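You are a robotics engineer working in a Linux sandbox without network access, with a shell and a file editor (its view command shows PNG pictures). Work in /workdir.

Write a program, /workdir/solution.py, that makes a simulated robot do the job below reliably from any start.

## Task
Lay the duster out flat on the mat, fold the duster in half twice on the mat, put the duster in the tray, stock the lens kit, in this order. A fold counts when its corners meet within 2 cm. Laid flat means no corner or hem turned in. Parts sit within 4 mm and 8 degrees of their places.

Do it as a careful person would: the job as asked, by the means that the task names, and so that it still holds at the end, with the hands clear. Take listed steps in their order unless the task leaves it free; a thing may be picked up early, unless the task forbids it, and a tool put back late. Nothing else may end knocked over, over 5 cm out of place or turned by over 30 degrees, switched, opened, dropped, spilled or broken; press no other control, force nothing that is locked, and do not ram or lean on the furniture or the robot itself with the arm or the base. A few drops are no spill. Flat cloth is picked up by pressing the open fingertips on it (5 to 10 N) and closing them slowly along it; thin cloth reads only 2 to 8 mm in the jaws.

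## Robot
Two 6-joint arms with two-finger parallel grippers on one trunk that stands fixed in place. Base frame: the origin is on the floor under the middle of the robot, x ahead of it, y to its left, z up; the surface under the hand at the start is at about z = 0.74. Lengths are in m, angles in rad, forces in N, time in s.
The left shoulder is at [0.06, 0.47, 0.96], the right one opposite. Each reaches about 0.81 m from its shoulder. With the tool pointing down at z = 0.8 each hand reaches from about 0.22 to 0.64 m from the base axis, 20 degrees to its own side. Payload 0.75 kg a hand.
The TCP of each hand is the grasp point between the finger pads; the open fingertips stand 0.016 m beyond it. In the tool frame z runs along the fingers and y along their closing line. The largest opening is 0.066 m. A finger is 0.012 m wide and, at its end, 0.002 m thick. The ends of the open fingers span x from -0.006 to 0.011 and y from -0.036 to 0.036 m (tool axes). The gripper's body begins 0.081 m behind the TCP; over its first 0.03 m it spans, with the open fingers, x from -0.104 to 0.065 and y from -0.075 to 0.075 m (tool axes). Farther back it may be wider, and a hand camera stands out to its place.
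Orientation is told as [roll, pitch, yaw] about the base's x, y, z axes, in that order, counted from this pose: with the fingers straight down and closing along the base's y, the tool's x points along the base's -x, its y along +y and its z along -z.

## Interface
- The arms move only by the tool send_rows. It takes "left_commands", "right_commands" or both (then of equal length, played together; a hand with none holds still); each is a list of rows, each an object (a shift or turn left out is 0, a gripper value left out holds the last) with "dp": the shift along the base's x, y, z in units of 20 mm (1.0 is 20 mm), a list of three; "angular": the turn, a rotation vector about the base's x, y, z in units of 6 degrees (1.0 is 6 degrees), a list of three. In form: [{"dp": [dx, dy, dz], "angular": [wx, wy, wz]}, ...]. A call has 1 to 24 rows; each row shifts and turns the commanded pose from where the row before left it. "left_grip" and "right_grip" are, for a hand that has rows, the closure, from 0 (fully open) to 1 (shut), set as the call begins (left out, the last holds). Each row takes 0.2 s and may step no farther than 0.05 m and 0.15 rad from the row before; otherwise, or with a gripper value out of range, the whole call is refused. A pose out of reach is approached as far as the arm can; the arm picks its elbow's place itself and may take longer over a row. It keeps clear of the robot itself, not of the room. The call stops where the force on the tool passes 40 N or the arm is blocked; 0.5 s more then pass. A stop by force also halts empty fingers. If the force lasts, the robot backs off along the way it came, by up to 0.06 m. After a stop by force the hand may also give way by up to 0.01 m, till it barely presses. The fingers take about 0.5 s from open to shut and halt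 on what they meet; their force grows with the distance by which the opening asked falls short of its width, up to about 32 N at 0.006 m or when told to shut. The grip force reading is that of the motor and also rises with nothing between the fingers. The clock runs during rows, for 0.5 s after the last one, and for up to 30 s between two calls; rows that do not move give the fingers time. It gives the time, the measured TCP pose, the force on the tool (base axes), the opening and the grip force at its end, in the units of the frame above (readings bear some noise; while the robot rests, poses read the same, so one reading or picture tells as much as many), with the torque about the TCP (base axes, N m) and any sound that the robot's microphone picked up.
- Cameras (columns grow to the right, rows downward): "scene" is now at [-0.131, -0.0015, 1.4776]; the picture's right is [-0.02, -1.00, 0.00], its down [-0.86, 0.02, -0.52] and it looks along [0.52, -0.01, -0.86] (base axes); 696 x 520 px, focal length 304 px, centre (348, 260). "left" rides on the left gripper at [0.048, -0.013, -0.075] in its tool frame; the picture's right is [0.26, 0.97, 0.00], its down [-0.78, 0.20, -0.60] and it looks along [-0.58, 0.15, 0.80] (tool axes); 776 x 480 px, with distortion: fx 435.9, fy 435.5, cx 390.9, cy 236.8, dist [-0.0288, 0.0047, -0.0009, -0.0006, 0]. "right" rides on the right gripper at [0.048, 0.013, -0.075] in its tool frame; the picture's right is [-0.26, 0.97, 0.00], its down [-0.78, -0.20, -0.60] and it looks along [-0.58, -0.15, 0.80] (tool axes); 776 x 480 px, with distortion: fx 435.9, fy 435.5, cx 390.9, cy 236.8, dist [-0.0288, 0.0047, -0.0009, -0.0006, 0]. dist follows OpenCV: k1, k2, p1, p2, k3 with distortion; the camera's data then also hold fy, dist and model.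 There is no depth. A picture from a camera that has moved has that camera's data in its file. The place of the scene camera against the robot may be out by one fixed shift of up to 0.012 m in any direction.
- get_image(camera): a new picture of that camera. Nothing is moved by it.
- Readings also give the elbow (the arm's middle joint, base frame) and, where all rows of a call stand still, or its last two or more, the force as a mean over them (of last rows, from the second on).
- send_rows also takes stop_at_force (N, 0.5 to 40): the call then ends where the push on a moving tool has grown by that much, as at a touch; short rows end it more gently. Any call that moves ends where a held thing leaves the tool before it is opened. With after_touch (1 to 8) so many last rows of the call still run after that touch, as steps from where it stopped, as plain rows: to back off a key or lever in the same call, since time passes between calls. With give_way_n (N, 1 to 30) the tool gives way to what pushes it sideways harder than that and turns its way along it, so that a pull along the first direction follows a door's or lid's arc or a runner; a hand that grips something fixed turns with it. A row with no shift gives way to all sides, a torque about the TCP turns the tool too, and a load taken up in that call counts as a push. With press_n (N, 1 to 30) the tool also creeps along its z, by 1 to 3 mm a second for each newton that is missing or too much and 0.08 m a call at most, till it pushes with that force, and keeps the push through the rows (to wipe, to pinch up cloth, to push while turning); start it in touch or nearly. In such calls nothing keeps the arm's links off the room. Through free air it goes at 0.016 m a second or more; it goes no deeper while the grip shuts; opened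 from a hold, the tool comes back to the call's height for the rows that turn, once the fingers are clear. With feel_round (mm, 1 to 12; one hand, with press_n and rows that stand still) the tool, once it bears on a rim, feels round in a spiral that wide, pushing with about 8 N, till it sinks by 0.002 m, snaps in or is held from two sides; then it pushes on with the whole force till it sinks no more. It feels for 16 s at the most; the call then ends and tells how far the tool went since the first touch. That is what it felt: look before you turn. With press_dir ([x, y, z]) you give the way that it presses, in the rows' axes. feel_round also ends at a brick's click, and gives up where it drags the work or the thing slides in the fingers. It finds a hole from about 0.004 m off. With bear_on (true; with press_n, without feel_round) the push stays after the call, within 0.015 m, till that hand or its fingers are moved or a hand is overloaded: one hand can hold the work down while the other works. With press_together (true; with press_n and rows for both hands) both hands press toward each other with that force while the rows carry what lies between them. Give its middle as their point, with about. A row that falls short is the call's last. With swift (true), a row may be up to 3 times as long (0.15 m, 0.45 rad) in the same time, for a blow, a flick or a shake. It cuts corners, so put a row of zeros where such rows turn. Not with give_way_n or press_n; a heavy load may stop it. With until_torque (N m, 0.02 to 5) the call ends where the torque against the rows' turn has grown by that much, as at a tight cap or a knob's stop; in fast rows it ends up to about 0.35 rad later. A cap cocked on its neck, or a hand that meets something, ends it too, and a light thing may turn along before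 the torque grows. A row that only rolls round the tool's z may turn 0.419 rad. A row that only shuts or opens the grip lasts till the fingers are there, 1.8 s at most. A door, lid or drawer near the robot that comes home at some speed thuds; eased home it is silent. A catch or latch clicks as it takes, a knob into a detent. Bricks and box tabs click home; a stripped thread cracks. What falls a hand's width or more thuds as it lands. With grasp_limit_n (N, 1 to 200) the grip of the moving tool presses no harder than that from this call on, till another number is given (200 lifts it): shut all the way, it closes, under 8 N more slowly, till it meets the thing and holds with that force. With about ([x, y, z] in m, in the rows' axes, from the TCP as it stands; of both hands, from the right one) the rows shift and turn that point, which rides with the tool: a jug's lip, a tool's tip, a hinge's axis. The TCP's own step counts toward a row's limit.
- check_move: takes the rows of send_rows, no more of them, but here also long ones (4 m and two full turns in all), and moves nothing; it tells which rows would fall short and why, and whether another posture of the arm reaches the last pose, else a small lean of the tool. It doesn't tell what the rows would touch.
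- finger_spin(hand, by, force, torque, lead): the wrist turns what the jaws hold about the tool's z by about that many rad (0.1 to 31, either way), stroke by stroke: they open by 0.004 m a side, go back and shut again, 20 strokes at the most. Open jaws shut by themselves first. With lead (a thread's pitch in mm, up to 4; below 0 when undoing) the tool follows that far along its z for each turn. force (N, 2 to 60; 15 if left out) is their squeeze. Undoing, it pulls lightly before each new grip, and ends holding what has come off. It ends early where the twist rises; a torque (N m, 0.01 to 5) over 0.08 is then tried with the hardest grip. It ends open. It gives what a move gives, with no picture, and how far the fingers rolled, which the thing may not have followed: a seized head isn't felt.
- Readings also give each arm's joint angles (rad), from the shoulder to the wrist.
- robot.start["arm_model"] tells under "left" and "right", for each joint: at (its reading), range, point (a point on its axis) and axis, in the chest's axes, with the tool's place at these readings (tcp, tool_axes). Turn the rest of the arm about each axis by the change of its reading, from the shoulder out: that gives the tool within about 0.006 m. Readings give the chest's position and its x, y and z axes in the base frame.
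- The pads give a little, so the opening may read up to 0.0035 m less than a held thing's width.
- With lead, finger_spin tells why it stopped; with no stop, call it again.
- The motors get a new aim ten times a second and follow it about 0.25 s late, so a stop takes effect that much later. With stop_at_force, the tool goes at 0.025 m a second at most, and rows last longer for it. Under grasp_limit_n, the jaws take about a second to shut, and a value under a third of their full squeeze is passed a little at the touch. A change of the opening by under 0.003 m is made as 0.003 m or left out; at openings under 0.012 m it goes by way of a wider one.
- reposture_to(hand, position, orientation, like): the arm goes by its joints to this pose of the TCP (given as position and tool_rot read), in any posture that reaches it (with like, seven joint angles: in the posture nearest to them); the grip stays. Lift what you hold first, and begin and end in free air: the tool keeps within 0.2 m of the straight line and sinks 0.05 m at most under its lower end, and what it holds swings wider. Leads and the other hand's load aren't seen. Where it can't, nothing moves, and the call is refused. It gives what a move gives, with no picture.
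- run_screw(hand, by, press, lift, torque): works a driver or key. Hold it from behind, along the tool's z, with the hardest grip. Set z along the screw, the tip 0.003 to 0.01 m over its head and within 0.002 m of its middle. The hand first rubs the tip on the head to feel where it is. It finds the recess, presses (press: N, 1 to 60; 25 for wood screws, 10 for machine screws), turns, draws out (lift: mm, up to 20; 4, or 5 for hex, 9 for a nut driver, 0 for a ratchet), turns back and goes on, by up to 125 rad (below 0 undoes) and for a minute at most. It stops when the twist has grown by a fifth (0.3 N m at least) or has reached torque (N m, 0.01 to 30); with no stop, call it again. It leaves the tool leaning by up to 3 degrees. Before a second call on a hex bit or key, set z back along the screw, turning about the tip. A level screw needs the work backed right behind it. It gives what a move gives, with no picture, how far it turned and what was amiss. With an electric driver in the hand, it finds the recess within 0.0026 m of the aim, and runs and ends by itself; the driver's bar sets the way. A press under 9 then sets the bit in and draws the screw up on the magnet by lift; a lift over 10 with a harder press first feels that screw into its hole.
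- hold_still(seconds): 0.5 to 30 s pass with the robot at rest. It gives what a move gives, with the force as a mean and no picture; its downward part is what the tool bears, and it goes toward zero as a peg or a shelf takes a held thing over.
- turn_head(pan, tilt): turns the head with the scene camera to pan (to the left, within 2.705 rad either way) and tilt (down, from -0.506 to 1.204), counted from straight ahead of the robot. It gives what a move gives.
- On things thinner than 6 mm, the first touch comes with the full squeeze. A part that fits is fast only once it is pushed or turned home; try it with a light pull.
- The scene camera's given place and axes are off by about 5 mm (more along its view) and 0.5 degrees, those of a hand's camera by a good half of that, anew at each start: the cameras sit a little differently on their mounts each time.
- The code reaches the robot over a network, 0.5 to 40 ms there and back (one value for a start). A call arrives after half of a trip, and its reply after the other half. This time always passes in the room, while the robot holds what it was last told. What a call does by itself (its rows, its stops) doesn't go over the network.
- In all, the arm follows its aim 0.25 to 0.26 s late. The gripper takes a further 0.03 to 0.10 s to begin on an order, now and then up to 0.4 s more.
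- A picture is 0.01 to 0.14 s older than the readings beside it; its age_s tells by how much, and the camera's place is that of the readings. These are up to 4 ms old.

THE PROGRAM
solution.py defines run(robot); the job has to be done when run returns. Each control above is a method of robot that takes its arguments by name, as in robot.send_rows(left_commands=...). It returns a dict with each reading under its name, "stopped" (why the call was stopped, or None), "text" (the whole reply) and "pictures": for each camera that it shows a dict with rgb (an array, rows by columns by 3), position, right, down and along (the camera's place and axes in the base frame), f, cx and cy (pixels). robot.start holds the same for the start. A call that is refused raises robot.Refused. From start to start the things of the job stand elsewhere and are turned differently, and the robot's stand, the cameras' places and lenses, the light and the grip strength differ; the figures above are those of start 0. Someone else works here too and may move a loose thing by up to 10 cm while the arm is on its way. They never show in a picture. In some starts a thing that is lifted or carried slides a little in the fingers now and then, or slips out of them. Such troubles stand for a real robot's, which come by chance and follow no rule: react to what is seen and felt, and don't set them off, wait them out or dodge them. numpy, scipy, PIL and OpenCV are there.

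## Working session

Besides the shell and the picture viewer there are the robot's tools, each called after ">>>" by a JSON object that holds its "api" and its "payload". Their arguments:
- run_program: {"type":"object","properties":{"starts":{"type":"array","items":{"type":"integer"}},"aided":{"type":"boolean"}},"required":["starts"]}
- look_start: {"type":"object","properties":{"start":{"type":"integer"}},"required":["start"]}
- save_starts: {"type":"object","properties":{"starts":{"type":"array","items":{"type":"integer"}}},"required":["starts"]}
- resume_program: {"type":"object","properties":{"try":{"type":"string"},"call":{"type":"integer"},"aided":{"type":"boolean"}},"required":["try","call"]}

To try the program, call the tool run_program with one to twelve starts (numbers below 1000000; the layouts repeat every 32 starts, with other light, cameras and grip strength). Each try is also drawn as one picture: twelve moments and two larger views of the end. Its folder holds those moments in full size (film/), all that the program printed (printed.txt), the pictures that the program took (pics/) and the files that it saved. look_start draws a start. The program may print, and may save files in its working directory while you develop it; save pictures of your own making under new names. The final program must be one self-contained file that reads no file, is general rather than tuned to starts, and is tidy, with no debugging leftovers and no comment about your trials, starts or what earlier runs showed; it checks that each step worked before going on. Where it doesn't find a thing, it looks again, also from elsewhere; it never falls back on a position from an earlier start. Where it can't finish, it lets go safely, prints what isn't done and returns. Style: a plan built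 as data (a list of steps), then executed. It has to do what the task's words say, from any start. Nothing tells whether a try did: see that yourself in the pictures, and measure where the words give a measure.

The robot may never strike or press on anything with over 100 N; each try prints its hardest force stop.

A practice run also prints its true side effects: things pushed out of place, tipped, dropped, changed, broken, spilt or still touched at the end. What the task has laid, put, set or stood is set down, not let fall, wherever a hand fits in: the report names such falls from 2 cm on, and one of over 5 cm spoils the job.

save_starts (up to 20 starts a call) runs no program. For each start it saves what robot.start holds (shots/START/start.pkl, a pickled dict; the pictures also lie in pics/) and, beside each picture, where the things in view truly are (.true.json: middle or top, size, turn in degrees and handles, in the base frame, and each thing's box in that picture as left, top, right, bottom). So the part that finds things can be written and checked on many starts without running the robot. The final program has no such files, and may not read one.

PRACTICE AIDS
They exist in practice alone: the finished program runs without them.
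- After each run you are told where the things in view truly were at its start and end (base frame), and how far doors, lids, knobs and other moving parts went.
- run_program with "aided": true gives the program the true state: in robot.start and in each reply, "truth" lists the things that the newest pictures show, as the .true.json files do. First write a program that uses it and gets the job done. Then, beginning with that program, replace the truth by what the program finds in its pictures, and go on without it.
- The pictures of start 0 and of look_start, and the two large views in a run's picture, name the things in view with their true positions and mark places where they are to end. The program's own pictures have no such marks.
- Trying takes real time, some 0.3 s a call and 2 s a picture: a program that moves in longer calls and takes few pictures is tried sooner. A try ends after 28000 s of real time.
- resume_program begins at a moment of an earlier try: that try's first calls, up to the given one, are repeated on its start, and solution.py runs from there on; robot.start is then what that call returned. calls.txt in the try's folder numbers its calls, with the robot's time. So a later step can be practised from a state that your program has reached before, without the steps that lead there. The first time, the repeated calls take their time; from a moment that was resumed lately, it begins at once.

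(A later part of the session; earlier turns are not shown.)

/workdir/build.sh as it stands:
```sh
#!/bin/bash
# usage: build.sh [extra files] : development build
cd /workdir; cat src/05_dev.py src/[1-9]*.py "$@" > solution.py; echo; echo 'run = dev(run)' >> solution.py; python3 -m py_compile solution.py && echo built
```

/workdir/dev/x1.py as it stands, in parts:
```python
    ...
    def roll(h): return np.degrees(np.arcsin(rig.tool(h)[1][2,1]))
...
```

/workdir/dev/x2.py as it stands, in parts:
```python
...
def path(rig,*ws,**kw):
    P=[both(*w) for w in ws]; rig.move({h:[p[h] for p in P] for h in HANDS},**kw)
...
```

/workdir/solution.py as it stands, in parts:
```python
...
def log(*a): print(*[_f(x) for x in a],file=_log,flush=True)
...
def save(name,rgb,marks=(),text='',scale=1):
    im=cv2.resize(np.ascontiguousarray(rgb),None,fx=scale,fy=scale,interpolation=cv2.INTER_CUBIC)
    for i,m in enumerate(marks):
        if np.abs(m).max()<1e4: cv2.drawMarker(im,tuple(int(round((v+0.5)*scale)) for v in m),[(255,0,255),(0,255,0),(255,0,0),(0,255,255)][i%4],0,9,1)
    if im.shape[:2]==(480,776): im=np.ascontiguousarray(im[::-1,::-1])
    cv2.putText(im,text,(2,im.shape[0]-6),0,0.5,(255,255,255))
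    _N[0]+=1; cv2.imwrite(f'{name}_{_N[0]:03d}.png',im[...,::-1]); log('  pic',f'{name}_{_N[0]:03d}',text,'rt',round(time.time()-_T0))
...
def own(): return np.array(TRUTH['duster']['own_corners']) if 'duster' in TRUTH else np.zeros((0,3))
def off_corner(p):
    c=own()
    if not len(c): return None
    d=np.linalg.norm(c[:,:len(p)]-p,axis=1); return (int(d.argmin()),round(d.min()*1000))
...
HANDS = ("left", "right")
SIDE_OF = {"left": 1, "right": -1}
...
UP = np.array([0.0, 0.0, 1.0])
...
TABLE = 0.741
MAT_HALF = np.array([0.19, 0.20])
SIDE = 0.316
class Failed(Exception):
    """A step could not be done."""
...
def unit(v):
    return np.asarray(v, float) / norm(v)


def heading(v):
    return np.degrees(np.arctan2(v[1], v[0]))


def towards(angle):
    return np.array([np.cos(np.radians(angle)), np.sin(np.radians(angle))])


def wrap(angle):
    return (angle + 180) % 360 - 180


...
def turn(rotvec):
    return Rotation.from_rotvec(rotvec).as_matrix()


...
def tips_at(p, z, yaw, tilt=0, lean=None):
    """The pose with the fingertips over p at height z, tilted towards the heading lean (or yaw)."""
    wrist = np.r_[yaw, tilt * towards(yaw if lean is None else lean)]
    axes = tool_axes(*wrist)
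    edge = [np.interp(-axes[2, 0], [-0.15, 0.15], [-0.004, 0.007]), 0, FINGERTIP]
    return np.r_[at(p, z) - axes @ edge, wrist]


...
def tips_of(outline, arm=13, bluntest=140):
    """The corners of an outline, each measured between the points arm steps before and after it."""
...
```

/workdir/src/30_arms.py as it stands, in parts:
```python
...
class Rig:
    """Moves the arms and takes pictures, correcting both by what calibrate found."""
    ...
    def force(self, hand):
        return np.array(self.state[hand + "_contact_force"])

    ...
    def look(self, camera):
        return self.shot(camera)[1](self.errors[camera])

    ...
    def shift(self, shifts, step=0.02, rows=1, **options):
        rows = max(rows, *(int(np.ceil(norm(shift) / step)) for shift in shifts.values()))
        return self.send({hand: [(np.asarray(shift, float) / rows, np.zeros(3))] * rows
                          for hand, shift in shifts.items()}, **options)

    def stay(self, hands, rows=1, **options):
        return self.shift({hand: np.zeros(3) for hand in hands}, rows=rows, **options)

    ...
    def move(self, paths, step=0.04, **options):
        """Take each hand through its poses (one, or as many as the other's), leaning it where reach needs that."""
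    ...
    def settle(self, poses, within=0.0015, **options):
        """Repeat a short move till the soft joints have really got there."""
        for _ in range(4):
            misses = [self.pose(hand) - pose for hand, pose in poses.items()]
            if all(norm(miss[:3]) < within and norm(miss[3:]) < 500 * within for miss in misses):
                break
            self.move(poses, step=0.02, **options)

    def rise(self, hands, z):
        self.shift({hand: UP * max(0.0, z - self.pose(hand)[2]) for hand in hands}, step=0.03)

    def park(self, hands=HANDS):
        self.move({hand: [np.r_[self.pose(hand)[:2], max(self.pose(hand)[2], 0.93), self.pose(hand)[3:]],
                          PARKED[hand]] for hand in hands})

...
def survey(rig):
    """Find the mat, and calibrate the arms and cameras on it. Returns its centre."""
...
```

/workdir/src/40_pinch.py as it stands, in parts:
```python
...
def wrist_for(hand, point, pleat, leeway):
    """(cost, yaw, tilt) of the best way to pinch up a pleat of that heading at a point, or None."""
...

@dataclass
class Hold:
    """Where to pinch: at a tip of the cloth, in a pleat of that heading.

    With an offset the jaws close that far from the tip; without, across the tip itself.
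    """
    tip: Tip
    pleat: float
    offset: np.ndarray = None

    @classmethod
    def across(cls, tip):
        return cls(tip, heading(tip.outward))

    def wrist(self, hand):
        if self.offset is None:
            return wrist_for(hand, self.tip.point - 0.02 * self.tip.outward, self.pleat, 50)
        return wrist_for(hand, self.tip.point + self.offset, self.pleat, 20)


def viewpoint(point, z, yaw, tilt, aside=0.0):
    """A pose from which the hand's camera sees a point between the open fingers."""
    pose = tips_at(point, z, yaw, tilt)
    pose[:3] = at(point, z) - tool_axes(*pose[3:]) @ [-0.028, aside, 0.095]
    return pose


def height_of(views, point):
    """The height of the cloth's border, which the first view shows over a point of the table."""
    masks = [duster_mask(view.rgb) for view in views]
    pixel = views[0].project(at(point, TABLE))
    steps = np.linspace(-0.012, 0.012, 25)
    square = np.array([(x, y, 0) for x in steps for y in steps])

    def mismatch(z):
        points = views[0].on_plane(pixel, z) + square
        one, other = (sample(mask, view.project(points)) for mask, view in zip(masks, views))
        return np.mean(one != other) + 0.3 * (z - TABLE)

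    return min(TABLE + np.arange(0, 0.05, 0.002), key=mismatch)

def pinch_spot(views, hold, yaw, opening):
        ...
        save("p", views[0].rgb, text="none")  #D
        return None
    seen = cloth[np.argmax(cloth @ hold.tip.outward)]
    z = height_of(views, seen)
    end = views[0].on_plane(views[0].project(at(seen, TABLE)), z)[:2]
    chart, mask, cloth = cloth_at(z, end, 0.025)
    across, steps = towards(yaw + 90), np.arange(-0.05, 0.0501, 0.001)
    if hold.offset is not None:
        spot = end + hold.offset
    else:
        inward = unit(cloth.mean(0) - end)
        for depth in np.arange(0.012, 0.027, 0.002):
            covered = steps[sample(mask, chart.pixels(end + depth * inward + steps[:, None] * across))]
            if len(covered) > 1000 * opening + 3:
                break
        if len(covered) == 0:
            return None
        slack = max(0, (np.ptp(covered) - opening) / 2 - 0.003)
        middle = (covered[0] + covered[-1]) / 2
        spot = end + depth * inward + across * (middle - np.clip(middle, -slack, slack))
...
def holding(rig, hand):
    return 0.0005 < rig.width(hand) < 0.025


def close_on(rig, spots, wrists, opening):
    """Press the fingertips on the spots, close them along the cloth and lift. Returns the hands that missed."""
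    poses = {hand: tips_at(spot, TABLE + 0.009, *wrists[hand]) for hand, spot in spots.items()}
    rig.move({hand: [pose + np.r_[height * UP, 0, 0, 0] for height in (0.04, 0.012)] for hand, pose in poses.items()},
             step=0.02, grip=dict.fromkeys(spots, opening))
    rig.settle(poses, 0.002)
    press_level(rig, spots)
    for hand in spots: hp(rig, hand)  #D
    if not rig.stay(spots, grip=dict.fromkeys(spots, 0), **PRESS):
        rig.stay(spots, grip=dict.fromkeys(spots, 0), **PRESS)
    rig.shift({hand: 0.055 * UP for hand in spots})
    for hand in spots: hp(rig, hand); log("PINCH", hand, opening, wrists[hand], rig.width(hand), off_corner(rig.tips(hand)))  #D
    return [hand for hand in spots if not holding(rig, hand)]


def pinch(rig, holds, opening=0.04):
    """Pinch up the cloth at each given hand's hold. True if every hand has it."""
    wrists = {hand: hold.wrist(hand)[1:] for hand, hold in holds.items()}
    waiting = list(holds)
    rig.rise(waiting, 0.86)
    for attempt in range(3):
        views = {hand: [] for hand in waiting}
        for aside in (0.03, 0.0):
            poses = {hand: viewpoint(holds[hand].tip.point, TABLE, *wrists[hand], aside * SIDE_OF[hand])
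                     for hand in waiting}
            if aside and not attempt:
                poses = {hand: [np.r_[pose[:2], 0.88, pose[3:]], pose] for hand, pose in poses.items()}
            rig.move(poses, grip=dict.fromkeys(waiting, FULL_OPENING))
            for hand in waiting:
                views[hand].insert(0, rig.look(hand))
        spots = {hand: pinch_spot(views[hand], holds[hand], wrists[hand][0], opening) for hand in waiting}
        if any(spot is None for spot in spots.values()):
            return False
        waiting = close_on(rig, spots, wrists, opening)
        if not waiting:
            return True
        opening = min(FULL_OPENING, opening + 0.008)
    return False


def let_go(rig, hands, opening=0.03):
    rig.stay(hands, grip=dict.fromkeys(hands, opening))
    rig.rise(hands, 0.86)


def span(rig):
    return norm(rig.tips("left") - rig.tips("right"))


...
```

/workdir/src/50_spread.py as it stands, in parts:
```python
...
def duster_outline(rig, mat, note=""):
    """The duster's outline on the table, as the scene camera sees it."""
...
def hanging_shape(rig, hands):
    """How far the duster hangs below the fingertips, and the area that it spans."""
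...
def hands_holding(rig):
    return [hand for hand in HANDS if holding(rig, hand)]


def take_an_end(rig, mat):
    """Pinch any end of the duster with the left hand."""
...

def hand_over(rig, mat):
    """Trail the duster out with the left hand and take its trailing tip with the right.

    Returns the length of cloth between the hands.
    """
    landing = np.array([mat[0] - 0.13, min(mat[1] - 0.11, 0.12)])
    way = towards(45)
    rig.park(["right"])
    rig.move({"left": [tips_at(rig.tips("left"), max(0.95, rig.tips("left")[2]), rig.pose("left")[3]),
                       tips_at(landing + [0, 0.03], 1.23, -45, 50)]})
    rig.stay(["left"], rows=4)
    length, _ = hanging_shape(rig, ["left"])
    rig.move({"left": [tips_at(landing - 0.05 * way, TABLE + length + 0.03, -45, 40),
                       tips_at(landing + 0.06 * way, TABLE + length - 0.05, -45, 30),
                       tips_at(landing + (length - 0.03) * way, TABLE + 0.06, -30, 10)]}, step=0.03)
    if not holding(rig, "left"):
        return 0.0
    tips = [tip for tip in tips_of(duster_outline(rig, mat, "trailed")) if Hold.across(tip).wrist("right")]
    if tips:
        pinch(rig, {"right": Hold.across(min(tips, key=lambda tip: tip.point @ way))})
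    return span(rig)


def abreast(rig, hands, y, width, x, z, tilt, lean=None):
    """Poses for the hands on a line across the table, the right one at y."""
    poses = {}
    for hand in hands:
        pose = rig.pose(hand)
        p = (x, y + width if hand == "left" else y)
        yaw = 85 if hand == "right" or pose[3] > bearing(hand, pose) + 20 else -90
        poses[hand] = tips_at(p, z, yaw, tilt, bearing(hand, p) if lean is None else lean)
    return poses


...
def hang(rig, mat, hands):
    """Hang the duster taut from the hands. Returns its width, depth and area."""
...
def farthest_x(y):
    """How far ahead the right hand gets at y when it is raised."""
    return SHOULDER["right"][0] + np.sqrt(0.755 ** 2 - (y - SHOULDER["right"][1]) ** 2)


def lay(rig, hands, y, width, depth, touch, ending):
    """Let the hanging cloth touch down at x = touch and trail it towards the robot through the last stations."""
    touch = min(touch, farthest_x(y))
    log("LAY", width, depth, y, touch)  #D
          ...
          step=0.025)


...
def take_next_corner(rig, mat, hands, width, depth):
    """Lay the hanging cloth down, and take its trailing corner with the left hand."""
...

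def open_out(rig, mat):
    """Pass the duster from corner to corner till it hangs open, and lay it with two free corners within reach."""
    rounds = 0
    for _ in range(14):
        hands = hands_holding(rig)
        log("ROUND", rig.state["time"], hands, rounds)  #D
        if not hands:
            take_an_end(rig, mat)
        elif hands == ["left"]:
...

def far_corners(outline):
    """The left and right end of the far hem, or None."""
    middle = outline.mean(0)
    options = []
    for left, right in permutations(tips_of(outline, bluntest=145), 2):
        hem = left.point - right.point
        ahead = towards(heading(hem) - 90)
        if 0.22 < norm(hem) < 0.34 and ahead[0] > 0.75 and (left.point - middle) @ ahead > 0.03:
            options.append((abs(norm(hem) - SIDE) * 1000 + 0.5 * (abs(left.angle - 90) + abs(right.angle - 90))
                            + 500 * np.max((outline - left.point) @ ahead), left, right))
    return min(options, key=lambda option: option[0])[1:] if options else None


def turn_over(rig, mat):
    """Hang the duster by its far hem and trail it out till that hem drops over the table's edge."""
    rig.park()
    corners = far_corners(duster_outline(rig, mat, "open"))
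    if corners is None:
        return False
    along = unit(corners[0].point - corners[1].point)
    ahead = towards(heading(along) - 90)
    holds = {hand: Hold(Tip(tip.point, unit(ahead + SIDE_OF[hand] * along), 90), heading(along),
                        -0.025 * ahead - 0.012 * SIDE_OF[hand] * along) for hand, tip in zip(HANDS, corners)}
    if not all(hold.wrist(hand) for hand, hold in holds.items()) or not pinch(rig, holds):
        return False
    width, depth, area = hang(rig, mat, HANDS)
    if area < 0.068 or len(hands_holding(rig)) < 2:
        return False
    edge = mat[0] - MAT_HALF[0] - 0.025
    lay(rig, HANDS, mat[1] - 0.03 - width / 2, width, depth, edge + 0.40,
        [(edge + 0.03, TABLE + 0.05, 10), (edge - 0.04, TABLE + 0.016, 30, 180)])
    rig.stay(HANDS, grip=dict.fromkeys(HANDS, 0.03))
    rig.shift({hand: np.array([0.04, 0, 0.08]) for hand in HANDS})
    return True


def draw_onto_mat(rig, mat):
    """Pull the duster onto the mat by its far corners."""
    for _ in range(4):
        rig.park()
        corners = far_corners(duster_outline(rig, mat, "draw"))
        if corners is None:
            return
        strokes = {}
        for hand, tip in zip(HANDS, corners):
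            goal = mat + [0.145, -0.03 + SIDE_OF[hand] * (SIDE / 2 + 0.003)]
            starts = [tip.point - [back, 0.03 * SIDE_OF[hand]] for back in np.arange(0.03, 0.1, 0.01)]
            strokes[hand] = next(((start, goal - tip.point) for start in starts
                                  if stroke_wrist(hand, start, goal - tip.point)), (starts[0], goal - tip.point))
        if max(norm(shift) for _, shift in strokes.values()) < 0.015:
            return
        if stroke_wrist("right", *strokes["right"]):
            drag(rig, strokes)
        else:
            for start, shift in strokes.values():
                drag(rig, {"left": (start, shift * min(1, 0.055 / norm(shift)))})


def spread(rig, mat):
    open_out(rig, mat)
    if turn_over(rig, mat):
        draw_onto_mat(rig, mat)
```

View /workdir/start0/pics/000_scene.png

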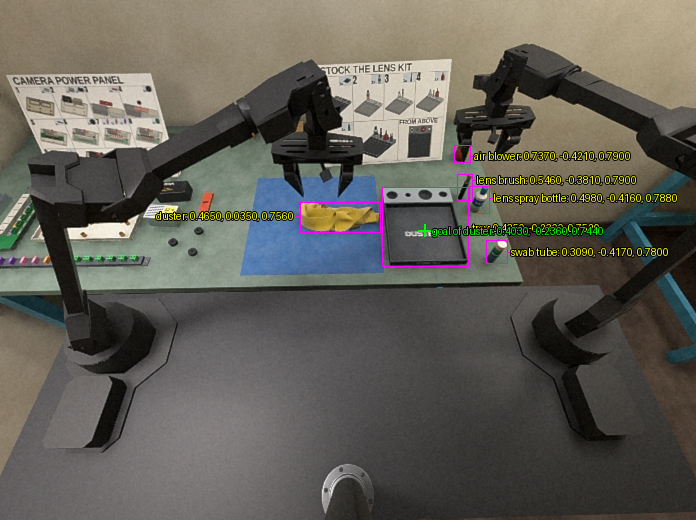

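```bash
cd /workdir && python3 - <<'E'
import re
p='src/40_pinch.py'; s=open(p).read()
s=s.replace("With an offset the jaws close that far from the tip; without, across the tip itself.","With an offset the outer fingertip stands that far from the tip; without, the jaws close across the tip.")
s=s.replace("""        return wrist_for(hand, self.tip.point + self.offset, self.pleat, 20)""","""        return wrist_for(hand, self.tip.point + self.offset - 0.01 * self.tip.outward, self.pleat, 20)""")
s=s.replace("""        spot = end + hold.offset
""","""        spot = end + hold.offset - across * np.sign(across @ hold.tip.outward) * opening / 2
""")
s=s.replace("np.arange(0.012, 0.027, 0.002)","np.arange(0.014, 0.029, 0.002)").replace("def pinch(rig, holds, opening=0.04)","def pinch(rig, holds, opening=0.048)")
s=s.replace("""    rig.settle(poses, 0.002)
""","""    rig.settle({hand: pose + np.r_[0.003 * UP, 0, 0, 0] for hand, pose in poses.items()}, 0.002, floor=False)
""")
s=s.replace("""    rig.settle({hand: pose + np.r_[0.003 * UP, 0, 0, 0] for hand, pose in poses.items()}, 0.002, floor=False)
""","""    rig.settle(poses, 0.002)
""")
open(p,'w').write(s)

p='src/30_arms.py'; s=open(p).read()
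s=s.replace('''        """Repeat a short move till the soft joints have really got there."""
        for _ in range(4):
            misses = [self.pose(hand) - pose for hand, pose in poses.items()]
''','''        """Repeat a short move till the soft joints have really got there, or what lies below holds the hand up."""
        poses = {hand: np.array(pose) for hand, pose in poses.items()}
        for attempt in range(4):
            for hand, pose in poses.items():
                if attempt and self.force(hand)[2] > 12:
                    pose[2] = max(pose[2], self.pose(hand)[2])
            misses = [self.pose(hand) - pose for hand, pose in poses.items()]
''')
open(p,'w').write(s)

p='src/50_spread.py'; s=open(p).read()
a=s.index('def hand_over'); b=s.index('def abreast')
s=s[:a]+'''def hand_over(rig, mat):
    """Trail the duster out with the left hand and take its trailing tip with the right.

    Returns the length of cloth between the hands.
    """
    landing = np.array([mat[0] - 0.15, min(mat[1] - 0.12, 0.13)])
    way = towards(45)
    rig.park(["right"])
    rig.move({"left": [tips_at(rig.tips("left"), max(0.95, rig.tips("left")[2]), rig.pose("left")[3]),
                       tips_at(landing + [0, 0.03], 1.23, -45, 50)]})
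    rig.stay(["left"], rows=4)
    length, _ = hanging_shape(rig, ["left"])
    pulled = length - 0.11
    rig.move({"left": [tips_at(landing - 0.07 * way, TABLE + length + 0.02, -45, 40),
                       tips_at(landing + 0.03 * way, TABLE + length - 0.07, -45, 30),
                       tips_at(landing + pulled * way, TABLE + 0.06, -30, 10)]}, step=0.03)
    for _ in range(4):
        if not holding(rig, "left"):
            return 0.0
        outline = duster_outline(rig, mat, "trailed")
        short = landing @ way - np.min(outline @ way)
        if short < 0.012:
            break
        pulled += min(short, 0.07)
        rig.move({"left": tips_at(landing + pulled * way, TABLE + 0.06, -30, 10)}, step=0.02)
    tips = [tip for tip in tips_of(outline, bluntest=150) if Hold.across(tip).wrist("right")]
    if tips:
        pinch(rig, {"right": Hold.across(min(tips, key=lambda tip: tip.point @ way))})
    return span(rig)


'''+s[b:]
a=s.index('def open_out'); b=s.index('def far_corners')
s=s[:a]+'''def lay_over_edge(rig, mat, width, depth):
    """Trail the hanging cloth out till its held hem is past the table's edge, where it unfurls when let go."""
    edge = mat[0] - MAT_HALF[0] - 0.025
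    lay(rig, HANDS, mat[1] - 0.16, width, depth, edge + 0.40,
        [(edge + 0.03, TABLE + 0.08, 10), (edge - 0.04, TABLE + 0.06, 20, 180), (edge - 0.04, TABLE + 0.016, 30, 180)])
    rig.stay(HANDS, grip=dict.fromkeys(HANDS, 0.03))
    rig.shift({hand: np.array([0.04, 0, 0.08]) for hand in HANDS})


def open_out(rig, mat):
    """Pass the duster from corner to corner till it hangs open, and lay it with two free corners within reach."""
    rounds = 0
    for _ in range(14):
        hands = hands_holding(rig)
        log("ROUND", rig.state["time"], hands, rounds)  #D
        if not hands:
            take_an_end(rig, mat)
        elif hands == ["left"]:
            rounds = 0
            if hand_over(rig, mat) < 0.25 and holding(rig, "right"):
                let_go(rig, ["left"])
                rig.park(["left"])
        else:
            width, depth, area = hang(rig, mat, hands)
            if hands_holding(rig) != hands:
                continue
            if area > 0.064 and len(hands) == 2:
                lay_over_edge(rig, mat, width, depth)
                return
            if len(hands) == 2 and (rounds >= 1 or width < 0.2):
                let_go(rig, ["right"])
                continue
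            rounds += len(hands) == 2
            take_next_corner(rig, mat, hands, width, depth)
    raise Failed("the duster would not open")


'''+s[b:]
s=s.replace("-0.025 * ahead - 0.012 * SIDE_OF[hand] * along","-0.005 * ahead - 0.02 * SIDE_OF[hand] * along")
a=s.index('    if area < 0.068 or len'); b=s.index('def draw_onto_mat')
s=s[:a]+'''    if area < 0.064 or len(hands_holding(rig)) < 2:
        return False
    lay_over_edge(rig, mat, width, depth)
    return True


'''+s[b:]
a=s.index('def spread(')
s=s[:a]+'''@dataclass
class Sheet:
    """The four-sided figure that an outline follows; corners run far left, far right, near right, near left."""
    corners: np.ndarray
    gaps: np.ndarray
    waviness: float

    @classmethod
    def of(cls, outline):
        box = cv2.boxPoints(cv2.minAreaRect(outline.astype(np.float32))).astype(float)
        box = box[np.argsort(-wrap(heading((box - box.mean(0)).T) + 90))]
        corners = np.roll(box, -np.argmax(box @ [1, 1]), 0)
        for tolerance in (0.015, 0.005):
            lines = []
            for start, end in zip(corners, np.roll(corners, -1, 0)):
                along = unit(end - start)
                s, d = ((outline - start) @ np.c_[along, along[::-1] * [-1, 1]]).T
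                near = (np.abs(d) < tolerance) & (s > 0.012) & (s < norm(end - start) - 0.012)
                slope, offset = np.polyfit(s[near], d[near], 1) if near.sum() > 15 else (0, 0)
                normal = along[::-1] * [-1, 1] - slope * along
                lines.append(np.r_[normal, normal @ start + offset])
            lines = np.array(lines)
            corners = np.array([np.linalg.solve(lines[[i - 1, i], :2], lines[[i - 1, i], 2]) for i in range(4)])
        return cls(corners, np.array([norm(outline - corner, axis=1).min() for corner in corners]),
                   np.abs(outline @ lines[:, :2].T - lines[:, 2]).min(1).max())

    @property
    def sides(self):
        return norm(np.roll(self.corners, -1, 0) - self.corners, axis=1)


def sheet_seen(rig, mat, note=""):
    rig.park()
    sheet = Sheet.of(duster_outline(rig, mat, note))
    log("SHEET", note, sheet.corners, sheet.sides, sheet.gaps, sheet.waviness, [off_corner(c) for c in sheet.corners])  #D
    return sheet


def lies_flat(sheet):
    return np.all(np.abs(sheet.sides - SIDE) < 0.012) and sheet.gaps.max() < 0.012 and sheet.waviness < 0.01


def spread(rig, mat):
    open_out(rig, mat)
    for _ in range(3):
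        if turn_over(rig, mat):
            draw_onto_mat(rig, mat)
            if lies_flat(sheet_seen(rig, mat, "flat?")):
                return
            raise Failed("not flat")  #D
        else:
            open_out(rig, mat)
    raise Failed("the duster would not lie flat")
'''
open(p,'w').write(s)
E
cat > src/60_fold.py <<'E'


# ---------------------------------------------------------------- folding

def pinch_line(rig, spots, pleat, opening):
    """Pinch up a pleat of that heading at each hand's spot. True if every hand has it."""
    wrists = {hand: wrist_for(hand, spot, pleat, 10) for hand, spot in spots.items()}
    if not all(wrists.values()):
        raise Failed("the duster is out of reach")
    wrists = {hand: wrist[1:] for hand, wrist in wrists.items()}
    rig.move({hand: tips_at(spot, 0.88, *wrists[hand]) for hand, spot in spots.items()})
    return not close_on(rig, spots, wrists, opening)


def trail_down(rig, ys, touch, end, floor=TABLE):
    """Lift a pleat till the cloth hangs free, and trail it down from x = touch to x = end, each hand at its y."""
    yaws = {hand: 90 if hand == "right" else -90 for hand in ys}
    lifted = {hand: np.r_[rig.pose(hand)[:2], 0.93, rig.pose(hand)[3:]] for hand in ys}
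    course = [(1, 0.17, 0), (1, 0.145, 0), (0.75, 0.115, 5), (0.45, 0.07, 15), (0.2, 0.035, 22), (0, 0.016, 25)]
    paths = {hand: [tips_at((end + share * (touch - end), y), floor + height, yaws[hand], tilt, 0)
                    for share, height, tilt in course] for hand, y in ys.items()}
    rig.move({hand: [lifted[hand], path[0]] for hand, path in paths.items()}, step=0.025)
    hanging_shape(rig, list(ys)); log("HUNG", own())  #D
    rig.move({hand: path[1:] for hand, path in paths.items()}, step=0.015)
    rig.settle({hand: path[-1] for hand, path in paths.items()}, 0.004)
    hanging_shape(rig, list(ys)); log("DOWN", own())  #D
    rig.stay(ys, grip=dict.fromkeys(ys, 0.02))
    rig.shift({hand: np.array([-0.03, 0, 0.0]) for hand in ys}, step=0.01)
    rig.rise(ys, 0.86)


def fold_once(rig, mat):
    far_left, far_right, near_right, near_left = sheet_seen(rig, mat, "before").corners
    left, right = (far_left + near_left) / 2, (far_right + near_right) / 2
    along = unit(left - right)
    if not pinch_line(rig, {"left": left - 0.018 * along, "right": right + 0.018 * along}, heading(along), 0.048):
        raise Failed("missed")
    y = max(rig.tips("right")[1], mat[1] - 0.17)
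    trail_down(rig, {"left": y + span(rig), "right": y}, min(mat[0] + 0.13, farthest_x(y) - 0.04), mat[0] - 0.135)


def fold_twice(rig, mat):
    far_left, far_right, near_right, near_left = sheet_seen(rig, mat, "once").corners
    far, near = (far_left + far_right) / 2, (near_left + near_right) / 2
    if not pinch_line(rig, {"left": (far + near) / 2}, heading(far - near), 0.06):
        raise Failed("missed")
    trail_down(rig, {"left": min(mat[1] - 0.05, 0.19)}, mat[0] + 0.13, mat[0] - 0.135)


def put_in_tray(rig, mat):
    far_left, far_right, near_right, near_left = sheet_seen(rig, mat, "twice").corners
    along = unit(near_left - near_right)
    spot = (near_left + near_right) / 2 + 0.02 * towards(heading(along) - 90)
    if not pinch_line(rig, {"right": spot}, heading(along), 0.05):
        raise Failed("missed")
    middle = mat + [-0.06, -0.325]
    trail_down(rig, {"right": middle[1]}, middle[0] + 0.11, middle[0] - 0.055, TABLE + 0.004)
    rig.park()
    save("s", rig.look("scene").rgb[130:380, 330:580], scale=2); log("END", own())  #D
E
cat > dev/x6.py <<'E'
def run(robot):
    rig=Rig(robot); mat=survey(rig); spread(rig,mat); fold_once(rig,mat); fold_twice(rig,mat); put_in_tray(rig,mat)
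E
./build.sh dev/x6.py; cd /tmp && python3 - <<'E'
import sys; sys.path.insert(0,'/workdir')
from solution import *
# synthetic check of Sheet
for ang in (0,10,-20):
    c=np.array([[1,1],[1,-1],[-1,-1],[-1,1]])*0.158@turn(UP*np.radians(ang))[:2,:2].T+[0.46,0.1]
    o=np.vstack([np.linspace(c[i],c[(i+1)%4],150) for i in range(4)])
    s=Sheet.of(o); print(np.abs(s.corners-c).max(),s.sides,s.gaps,s.waviness)
E
grep -n "F\[" /workdir/runs/021_start12/log.txt | awk '/force/' | head -5 | cut -c1-300
```

```text
built
0.0 [0.316 0.316 0.316 0.316] [0. 0. 0. 0.] 0.0
2.7755575615628914e-17 [0.316 0.316 0.316 0.316] [0.00000000e+00 3.46944695e-18 0.00000000e+00 2.77555756e-17] 1.1102230246251565e-16
1.1102230246251565e-16 [0.316 0.316 0.316 0.316] [0.00000000e+00 1.11886302e-16 6.93889390e-18 7.85046229e-17] 1.1102230246251565e-16
142:  > 123 191.6 l [0.428, 0.298, 1.182] [85, 34, -13] F[-0.4, 0.1, 0.8] w0.004/3.3 r [0.425, 0.003, 1.162] [85, 28, 37] F[-2.9, -4.2, -2.5] w0.0018/28.9 stopped in row 3 (right hand): the force on the tool changed by as much as was asked; the commanded  
144:  > 124 192.9 l [0.429, 0.302, 1.183] [85, 34, -13] F[-1.3, 0.9, -0.6] w0.004/4.5 r [0.425, -0.0, 1.154] [85, 28, 36] F[-2.6, -4.4, -3.1] w0.0018/28.9 stopped in row 4 (right hand): the force on the tool changed by as much as was asked; the commanded  
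146:  > 125 194.3 l [0.428, 0.307, 1.185] [85, 34, -13] F[-0.3, 0.6, 0.2] w0.004/4.1 r [0.424, -0.004, 1.145] [86, 27, 36] F[-2.9, -2.9, -1.8] w0.0018/28.3 stopped in row 4 (right hand): the force on the tool changed by as much as was asked; the commanded  
148:  > 126 197.0 l [0.43, 0.334, 1.187] [84, 34, -14] F[-1.4, -0.2, -1.2] w0.004/3.8 r [0.418, -0.029, 1.137] [86, 26, 36] F[-2.4, -2.5, -1.1] w0.0018/28.9 stopped in row 11 (right hand): the force on the tool changed by as much as was asked; the commanded 
150:  > 127 198.4 l [0.429, 0.336, 1.187] [85, 34, -14] F[-1.0, -0.6, -0.5] w0.004/3.6 r [0.415, -0.029, 1.132] [87, 26, 36] F[-2.5, -1.6, -2.4] w0.0018/29.0 stopped in row 4 (right hand): the force on the tool changed by as much as was asked; the commanded  
```

```bash
cd /workdir && sed -i 's/    rig.shift({hand: 0.055 \* UP for hand in spots})/    rig.shift({hand: 0.055 * UP for hand in spots}, grip=dict.fromkeys(spots, 0))/' src/40_pinch.py && ./build.sh dev/x6.py
```

```text
built
```

>>> {"api": "run_program", "payload": {"starts": [0,1,2,4,5,8,12,30]}}

```text
start 0: the program ran to its end; ended at 427 s after 296 calls; force stops 0; side effects: lens cloth is still touched; picture: runs/022_start0/film.png
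truly, at the start (base frame, m): duster middle [0.465, 0.035, 0.756], its own corners [[0.46, 0.122, 0.741], [0.512, 0.048, 0.754], [0.449, -0.105, 0.743], [0.418, 0.025, 0.745]], 19% lying open; mat top [0.463, 0.089, 0.741], turned -90.0 degrees; tray top [0.403, -0.236, 0.744], turned -90.0 degrees; lens spray bottle middle [0.498, -0.416, 0.788], turned -163.0 degrees; lens brush middle [0.546, -0.381, 0.79], turned -57.0 degrees; air blower middle [0.737, -0.421, 0.79], turned 53.0 degrees; swab tube middle [0.309, -0.417, 0.78], turned 154.0 degrees; tray middle [0.435, -0.236, 0.752], turned -90.0 degrees
truly, at the end (base frame, m): duster middle [0.408, 0.1, 0.757], its own corners [[0.395, -0.024, 0.741], [0.295, 0.03, 0.741], [0.376, 0.055, 0.745], [0.557, 0.182, 0.804]], 33% lying open; tray top [0.404, -0.235, 0.744], turned -90.0 degrees; lens spray bottle middle [0.498, -0.416, 0.788], turned -163.0 degrees; lens brush middle [0.546, -0.381, 0.79], turned -57.0 degrees; air blower middle [0.737, -0.421, 0.79], turned 53.0 degrees; swab tube middle [0.309, -0.417, 0.78], turned 154.0 degrees; clamp bar middle [0.538, 0.439, 0.744], turned 0.0 degrees; thumb nut middle [0.423, 0.434, 0.747], turned -90.0 degrees; thumb nut middle [0.348, 0.434, 0.747], turned -90.0 degrees; tray middle [0.436, -0.235, 0.752], turned -90.0 degrees; thumb nut middle [0.383, 0.499, 0.747], turned -90.0 degrees; lens wipe carton middle [0.883, 0.199, 0.757], turned -87.0 degrees; backup battery middle [0.573, 0.544, 0.761], turned -86.0 degrees; supply module middle [0.473, 0.544, 0.761], turned -95.0 degrees; ferrule carton middle [0.888, 0.359, 0.777], turned -95.0 degrees; leaflet middle [0.808, -0.137, 0.873], turned -86.0 degrees
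EXC

start 1: the program ran to its end; ended at 202 s after 135 calls; force stops 0; side effects: none; picture: runs/022_start1/film.png
truly, at the start (base frame, m): duster middle [0.448, 0.166, 0.763], its own corners [[0.369, 0.222, 0.741], [0.459, 0.182, 0.742], [0.532, 0.06, 0.741], [0.54, 0.192, 0.742]], 20% lying open; mat top [0.463, 0.189, 0.741], turned -90.0 degrees; tray top [0.403, -0.136, 0.744], turned -90.0 degrees; lens spray bottle middle [0.439, -0.324, 0.788], turned 95.0 degrees; lens brush middle [0.584, -0.278, 0.79], turned -62.0 degrees; air blower middle [0.647, -0.208, 0.79], turned 89.0 degrees; swab tube middle [0.651, -0.292, 0.78], turned 47.0 degrees; tray middle [0.435, -0.136, 0.752], turned -90.0 degrees
truly, at the end (base frame, m): duster middle [0.448, 0.167, 0.743], its own corners [[0.571, 0.012, 0.749], [0.309, 0.013, 0.742], [0.297, 0.329, 0.741], [0.611, 0.297, 0.741]], 88% lying open; mat top [0.463, 0.189, 0.741], turned -90.0 degrees; tray top [0.403, -0.136, 0.744], turned -90.0 degrees; lens spray bottle middle [0.439, -0.324, 0.788], turned 95.0 degrees; lens brush middle [0.584, -0.278, 0.79], turned -62.0 degrees; air blower middle [0.647, -0.208, 0.79], turned 89.0 degrees; swab tube middle [0.651, -0.292, 0.78], turned 47.0 degrees; thumb nut middle [0.348, 0.534, 0.747], turned -90.0 degrees; thumb nut middle [0.423, 0.534, 0.747], turned -90.0 degrees; thumb nut middle [0.383, 0.599, 0.747], turned -90.0 degrees; screw terminal middle [0.323, 0.684, 0.756], turned -90.0 degrees; screw terminal middle [0.323, 0.716, 0.756], turned -90.0 degrees; supply module middle [0.473, 0.644, 0.761], turned -95.0 degrees; clamp bar middle [0.538, 0.539, 0.744], turned 0.0 degrees; tray middle [0.435, -0.136, 0.752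], turned -90.0 degrees
EXC

start 2: the program ran to its end; ended at 734 s after 818 calls; force stops 0; side effects: none; picture: runs/022_start2/film.png
truly, at the start (base frame, m): duster middle [0.551, 0.108, 0.761], its own corners [[0.515, 0.182, 0.741], [0.577, 0.123, 0.75], [0.607, -0.019, 0.741], [0.642, 0.106, 0.741]], 22% lying open; mat top [0.513, 0.089, 0.741], turned -90.0 degrees; tray top [0.453, -0.236, 0.744], turned -90.0 degrees; lens spray bottle middle [0.444, -0.391, 0.788], turned 132.0 degrees; lens brush middle [0.662, -0.441, 0.79], turned -110.0 degrees; air blower middle [0.713, -0.398, 0.79], turned -99.0 degrees; swab tube middle [0.37, -0.423, 0.78], turned 1.0 degrees; tray middle [0.485, -0.236, 0.752], turned -90.0 degrees
truly, at the end (base frame, m): duster middle [0.481, 0.061, 0.754], its own corners [[0.68, 0.047, 0.741], [0.515, 0.029, 0.741], [0.273, 0.021, 0.735], [0.527, 0.037, 0.741]], 33% lying open; mat top [0.513, 0.089, 0.741], turned -90.0 degrees; tray top [0.453, -0.236, 0.744], turned -90.0 degrees; lens spray bottle middle [0.444, -0.391, 0.788], turned 132.0 degrees; lens brush middle [0.662, -0.441, 0.79], turned -110.0 degrees; air blower middle [0.713, -0.398, 0.79], turned -99.0 degrees; swab tube middle [0.37, -0.423, 0.78], turned 1.0 degrees; tray middle [0.485, -0.236, 0.752], turned -90.0 degrees
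EXC

start 4: the program ran to its end; ended at 529 s after 396 calls; force stops 1, the hardest at 40 N; side effects: none; picture: runs/022_start4/film.png
truly, at the start (base frame, m): duster middle [0.477, 0.146, 0.76], its own corners [[0.47, 0.228, 0.741], [0.515, 0.163, 0.741], [0.456, 0.003, 0.743], [0.536, 0.152, 0.742]], 21% lying open; mat top [0.463, 0.189, 0.741], turned -90.0 degrees; tray top [0.403, -0.136, 0.744], turned -90.0 degrees; lens spray bottle middle [0.651, -0.227, 0.788], turned -163.0 degrees; lens brush middle [0.651, -0.314, 0.79], turned -60.0 degrees; air blower middle [0.402, -0.309, 0.79], turned -78.0 degrees; swab tube middle [0.541, -0.339, 0.78], turned -107.0 degrees; tray middle [0.435, -0.136, 0.752], turned -90.0 degrees
truly, at the end (base frame, m): duster middle [0.453, 0.171, 0.745], its own corners [[0.577, 0.022, 0.741], [0.592, 0.305, 0.75], [0.309, 0.339, 0.741], [0.299, 0.029, 0.741]], 85% lying open; mat top [0.463, 0.189, 0.741], turned -90.0 degrees; tray top [0.403, -0.136, 0.744], turned -90.0 degrees; lens spray bottle middle [0.651, -0.227, 0.788], turned -163.0 degrees; lens brush middle [0.651, -0.314, 0.79], turned -60.0 degrees; air blower middle [0.402, -0.309, 0.79], turned -78.0 degrees; swab tube middle [0.541, -0.339, 0.78], turned -107.0 degrees; thumb nut middle [0.348, 0.534, 0.747], turned -90.0 degrees; thumb nut middle [0.423, 0.534, 0.747], turned -90.0 degrees; thumb nut middle [0.383, 0.599, 0.747], turned -90.0 degrees; screw terminal middle [0.323, 0.684, 0.756], turned -90.0 degrees; screw terminal middle [0.323, 0.716, 0.756], turned -90.0 degrees; supply module middle [0.473, 0.644, 0.761], turned -95.0 degrees; clamp bar middle [0.538, 0.539, 0.744], turned 0.0 degrees; tray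 middle [0.435, -0.136, 0.752], turned -90.0 degrees
EXC

start 5: the program ran to its end; ended at 192 s after 130 calls; force stops 0; side effects: lens cloth on the floor; picture: runs/022_start5/film.png
truly, at the start (base frame, m): duster middle [0.408, 0.177, 0.761], its own corners [[0.355, 0.236, 0.741], [0.423, 0.199, 0.752], [0.508, 0.087, 0.741], [0.47, 0.186, 0.748]], 18% lying open; mat top [0.463, 0.189, 0.741], turned -90.0 degrees; tray top [0.403, -0.136, 0.744], turned -90.0 degrees; lens spray bottle middle [0.314, -0.331, 0.788], turned -83.0 degrees; lens brush middle [0.646, -0.291, 0.79], turned -87.0 degrees; air blower middle [0.58, -0.361, 0.79], turned -106.0 degrees; swab tube middle [0.619, -0.131, 0.78], turned -168.0 degrees; tray middle [0.435, -0.136, 0.752], turned -90.0 degrees
truly, at the end (base frame, m): duster middle [0.244, 0.208, 0.019], its own corners [[0.16, 0.071, 0.047], [0.215, 0.21, 0.006], [0.293, 0.409, 0.014], [0.227, 0.277, 0.0]], 43% lying open; mat top [0.463, 0.189, 0.741], turned -90.0 degrees; tray top [0.403, -0.136, 0.744], turned -90.0 degrees; lens spray bottle middle [0.314, -0.331, 0.788], turned -83.0 degrees; lens brush middle [0.646, -0.291, 0.79], turned -87.0 degrees; air blower middle [0.58, -0.361, 0.79], turned -106.0 degrees; swab tube middle [0.619, -0.131, 0.78], turned -168.0 degrees; thumb nut middle [0.348, 0.534, 0.747], turned -90.0 degrees; thumb nut middle [0.423, 0.534, 0.747], turned -90.0 degrees; thumb nut middle [0.383, 0.599, 0.747], turned -90.0 degrees; screw terminal middle [0.323, 0.684, 0.756], turned -90.0 degrees; screw terminal middle [0.323, 0.716, 0.756], turned -90.0 degrees; supply module middle [0.473, 0.644, 0.761], turned -95.0 degrees; clamp bar middle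 [0.538, 0.539, 0.744], turned 0.0 degrees; tray middle [0.435, -0.136, 0.752], turned -90.0 degrees
EXC

start 8: the program ran to its end; ended at 371 s after 274 calls; force stops 0; side effects: none; picture: runs/022_start8/film.png
truly, at the start (base frame, m): duster middle [0.472, 0.224, 0.763], its own corners [[0.415, 0.292, 0.741], [0.484, 0.229, 0.746], [0.571, 0.125, 0.741], [0.444, 0.181, 0.741]], 19% lying open; mat top [0.513, 0.239, 0.741], turned -90.0 degrees; tray top [0.453, -0.086, 0.744], turned -90.0 degrees; lens spray bottle middle [0.515, -0.265, 0.788], turned -111.0 degrees; lens brush middle [0.654, -0.163, 0.79], turned -59.0 degrees; air blower middle [0.416, -0.238, 0.79], turned 22.0 degrees; swab tube middle [0.534, -0.32, 0.78], turned -174.0 degrees; tray middle [0.485, -0.086, 0.752], turned -90.0 degrees
truly, at the end (base frame, m): duster middle [0.466, 0.158, 0.743], its own corners [[0.643, 0.032, 0.744], [0.603, 0.327, 0.743], [0.291, 0.295, 0.744], [0.331, 0.004, 0.742]], 95% lying open; mat top [0.513, 0.239, 0.741], turned -90.0 degrees; tray top [0.458, -0.1, 0.744], turned -88.0 degrees; lens spray bottle middle [0.515, -0.265, 0.788], turned -111.0 degrees; lens brush middle [0.654, -0.163, 0.79], turned -59.0 degrees; air blower middle [0.416, -0.238, 0.79], turned 22.0 degrees; swab tube middle [0.534, -0.32, 0.78], turned -174.0 degrees; thumb nut middle [0.398, 0.584, 0.747], turned -90.0 degrees; thumb nut middle [0.473, 0.584, 0.747], turned -90.0 degrees; thumb nut middle [0.433, 0.649, 0.747], turned -90.0 degrees
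EXC

start 12: the program ran to its end; ended at 431 s after 304 calls; force stops 0; side effects: lens cloth is still touched; picture: runs/022_start12/film.png
truly, at the start (base frame, m): duster middle [0.391, 0.083, 0.762], its own corners [[0.373, 0.175, 0.741], [0.422, 0.103, 0.742], [0.36, -0.069, 0.741], [0.452, 0.092, 0.741]], 22% lying open; mat top [0.463, 0.139, 0.741], turned -90.0 degrees; tray top [0.403, -0.186, 0.744], turned -90.0 degrees; lens spray bottle middle [0.618, -0.238, 0.788], turned -127.0 degrees; lens brush middle [0.716, -0.339, 0.79], turned -85.0 degrees; air blower middle [0.48, -0.356, 0.79], turned 139.0 degrees; swab tube middle [0.376, -0.4, 0.78], turned -12.0 degrees; tray middle [0.435, -0.186, 0.752], turned -90.0 degrees
truly, at the end (base frame, m): duster middle [0.335, 0.195, 0.752], its own corners [[0.504, 0.149, 0.773], [0.256, 0.006, 0.78], [0.389, 0.266, 0.741], [0.395, 0.286, 0.755]], 51% lying open; mat top [0.463, 0.139, 0.741], turned -90.0 degrees; lens spray bottle middle [0.618, -0.238, 0.788], turned -127.0 degrees; lens brush middle [0.716, -0.339, 0.79], turned -85.0 degrees; air blower middle [0.48, -0.356, 0.79], turned 139.0 degrees; swab tube middle [0.376, -0.4, 0.78], turned -12.0 degrees; tray middle [0.427, -0.171, 0.752], turned -89.0 degrees; thumb nut middle [0.423, 0.484, 0.747], turned -90.0 degrees; clamp bar middle [0.538, 0.489, 0.744], turned 0.0 degrees; leaflet middle [0.772, -0.079, 0.873], turned -96.0 degrees; thumb nut middle [0.348, 0.484, 0.747], turned -90.0 degrees; lens wipe carton middle [0.883, 0.249, 0.757], turned -87.0 degrees; thumb nut middle [0.383, 0.549, 0.747], turned -90.0 degrees; supply module middle [0.473, 0.594, 0.761], turned -95.0 degrees
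EXC

start 30: the program ran to its end; ended at 343 s after 253 calls; force stops 0; side effects: none; picture: runs/022_start30/film.png
truly, at the start (base frame, m): duster middle [0.494, 0.23, 0.762], its own corners [[0.465, 0.326, 0.741], [0.517, 0.25, 0.758], [0.569, 0.114, 0.741], [0.407, 0.165, 0.746]], 24% lying open; mat top [0.463, 0.289, 0.741], turned -90.0 degrees; tray top [0.403, -0.036, 0.744], turned -90.0 degrees; lens spray bottle middle [0.296, -0.193, 0.788], turned 57.0 degrees; lens brush middle [0.572, -0.243, 0.79], turned -87.0 degrees; air blower middle [0.407, -0.235, 0.79], turned -28.0 degrees; swab tube middle [0.505, -0.21, 0.78], turned -75.0 degrees; tray middle [0.435, -0.036, 0.752], turned -90.0 degrees
truly, at the end (base frame, m): duster middle [0.437, 0.234, 0.744], its own corners [[0.288, 0.347, 0.742], [0.519, 0.374, 0.741], [0.601, 0.088, 0.741], [0.284, 0.085, 0.741]], 86% lying open; mat top [0.463, 0.289, 0.741], turned -90.0 degrees; tray top [0.403, -0.036, 0.744], turned -90.0 degrees; lens spray bottle middle [0.296, -0.193, 0.788], turned 57.0 degrees; lens brush middle [0.572, -0.243, 0.79], turned -87.0 degrees; air blower middle [0.407, -0.235, 0.79], turned -28.0 degrees; swab tube middle [0.505, -0.21, 0.78], turned -75.0 degrees; thumb nut middle [0.348, 0.634, 0.747], turned -90.0 degrees; thumb nut middle [0.423, 0.634, 0.747], turned -90.0 degrees; thumb nut middle [0.383, 0.699, 0.747], turned -90.0 degrees
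EXC
```

```bash
cd /workdir; for s in 0 1 2 4 5 8 12 30; do echo "== $s $(grep -E '^ROUND' runs/022_start$s/log.txt | awk '{printf "%s:%s%s ", $2,$3,$4}' | tr -d "[]'" | sed 's/left/L/g;s/right/R/g' | cut -c1-200) $(tail -2 runs/022_start$s/log.txt | head -1 | cut -c1-80)"; done; python3 dev/m.py 022_1,022_5,022_8,022_30 10 190 v,s
```

```text
== 0 16.2:0 36.6:L0 69.5:L,R 107.6:L,R 122.7:L1 164.7:L,R 184.1:1 208.0:L1 240.6:L,R 283.4:L,R 291.0:L1 325.2:L,R 379.3:L,R 388.3:L1  <run_path>.Failed: the duster would not open
== 1 16.0:0 40.6:L0 73.2:L,R  <run_path>.Failed: not flat
== 2 16.3:0 37.8:L0 100.4:L0 161.2:L0 216.2:L0 277.7:L0 349.0:L0 419.1:L0 475.8:L0 512.7:L0 576.8:L0 634.4:L0 670.7:R0 685.5:0  <run_path>.Failed: the duster would not open
== 4 16.6:0 37.7:L0 101.4:L,R 138.8:L,R 148.4:L1 187.3:L,R 227.8:L,R 321.8:L0 354.0:L,R 396.6:L,R  <run_path>.Failed: not flat
== 5 16.1:0 35.2:L0 51.8:L0 92.7:R0 124.5:L,R 167.5:L,R  <run_path>.Failed: the duster is not in sight
== 8 16.5:0 41.2:L0 80.1:R0 92.7:0 115.7:L0 163.8:L,R 211.6:L,R  <run_path>.Failed: not flat
== 12 16.3:0 39.2:L0 73.5:R0 101.9:L,R 126.8:1 151.3:L1 180.0:L,R 217.4:L,R 230.6:L1 268.9:L,R 307.0:L,R 316.2:L1 356.8:R0 391.9:L,R  <run_path>.Failed: the duster would not open
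== 30 15.9:0 37.0:L0 55.7:L0 77.2:L0 98.5:L0 133.8:L,R 184.3:L,R  <run_path>.Failed: not flat
(1900, 1710)
```

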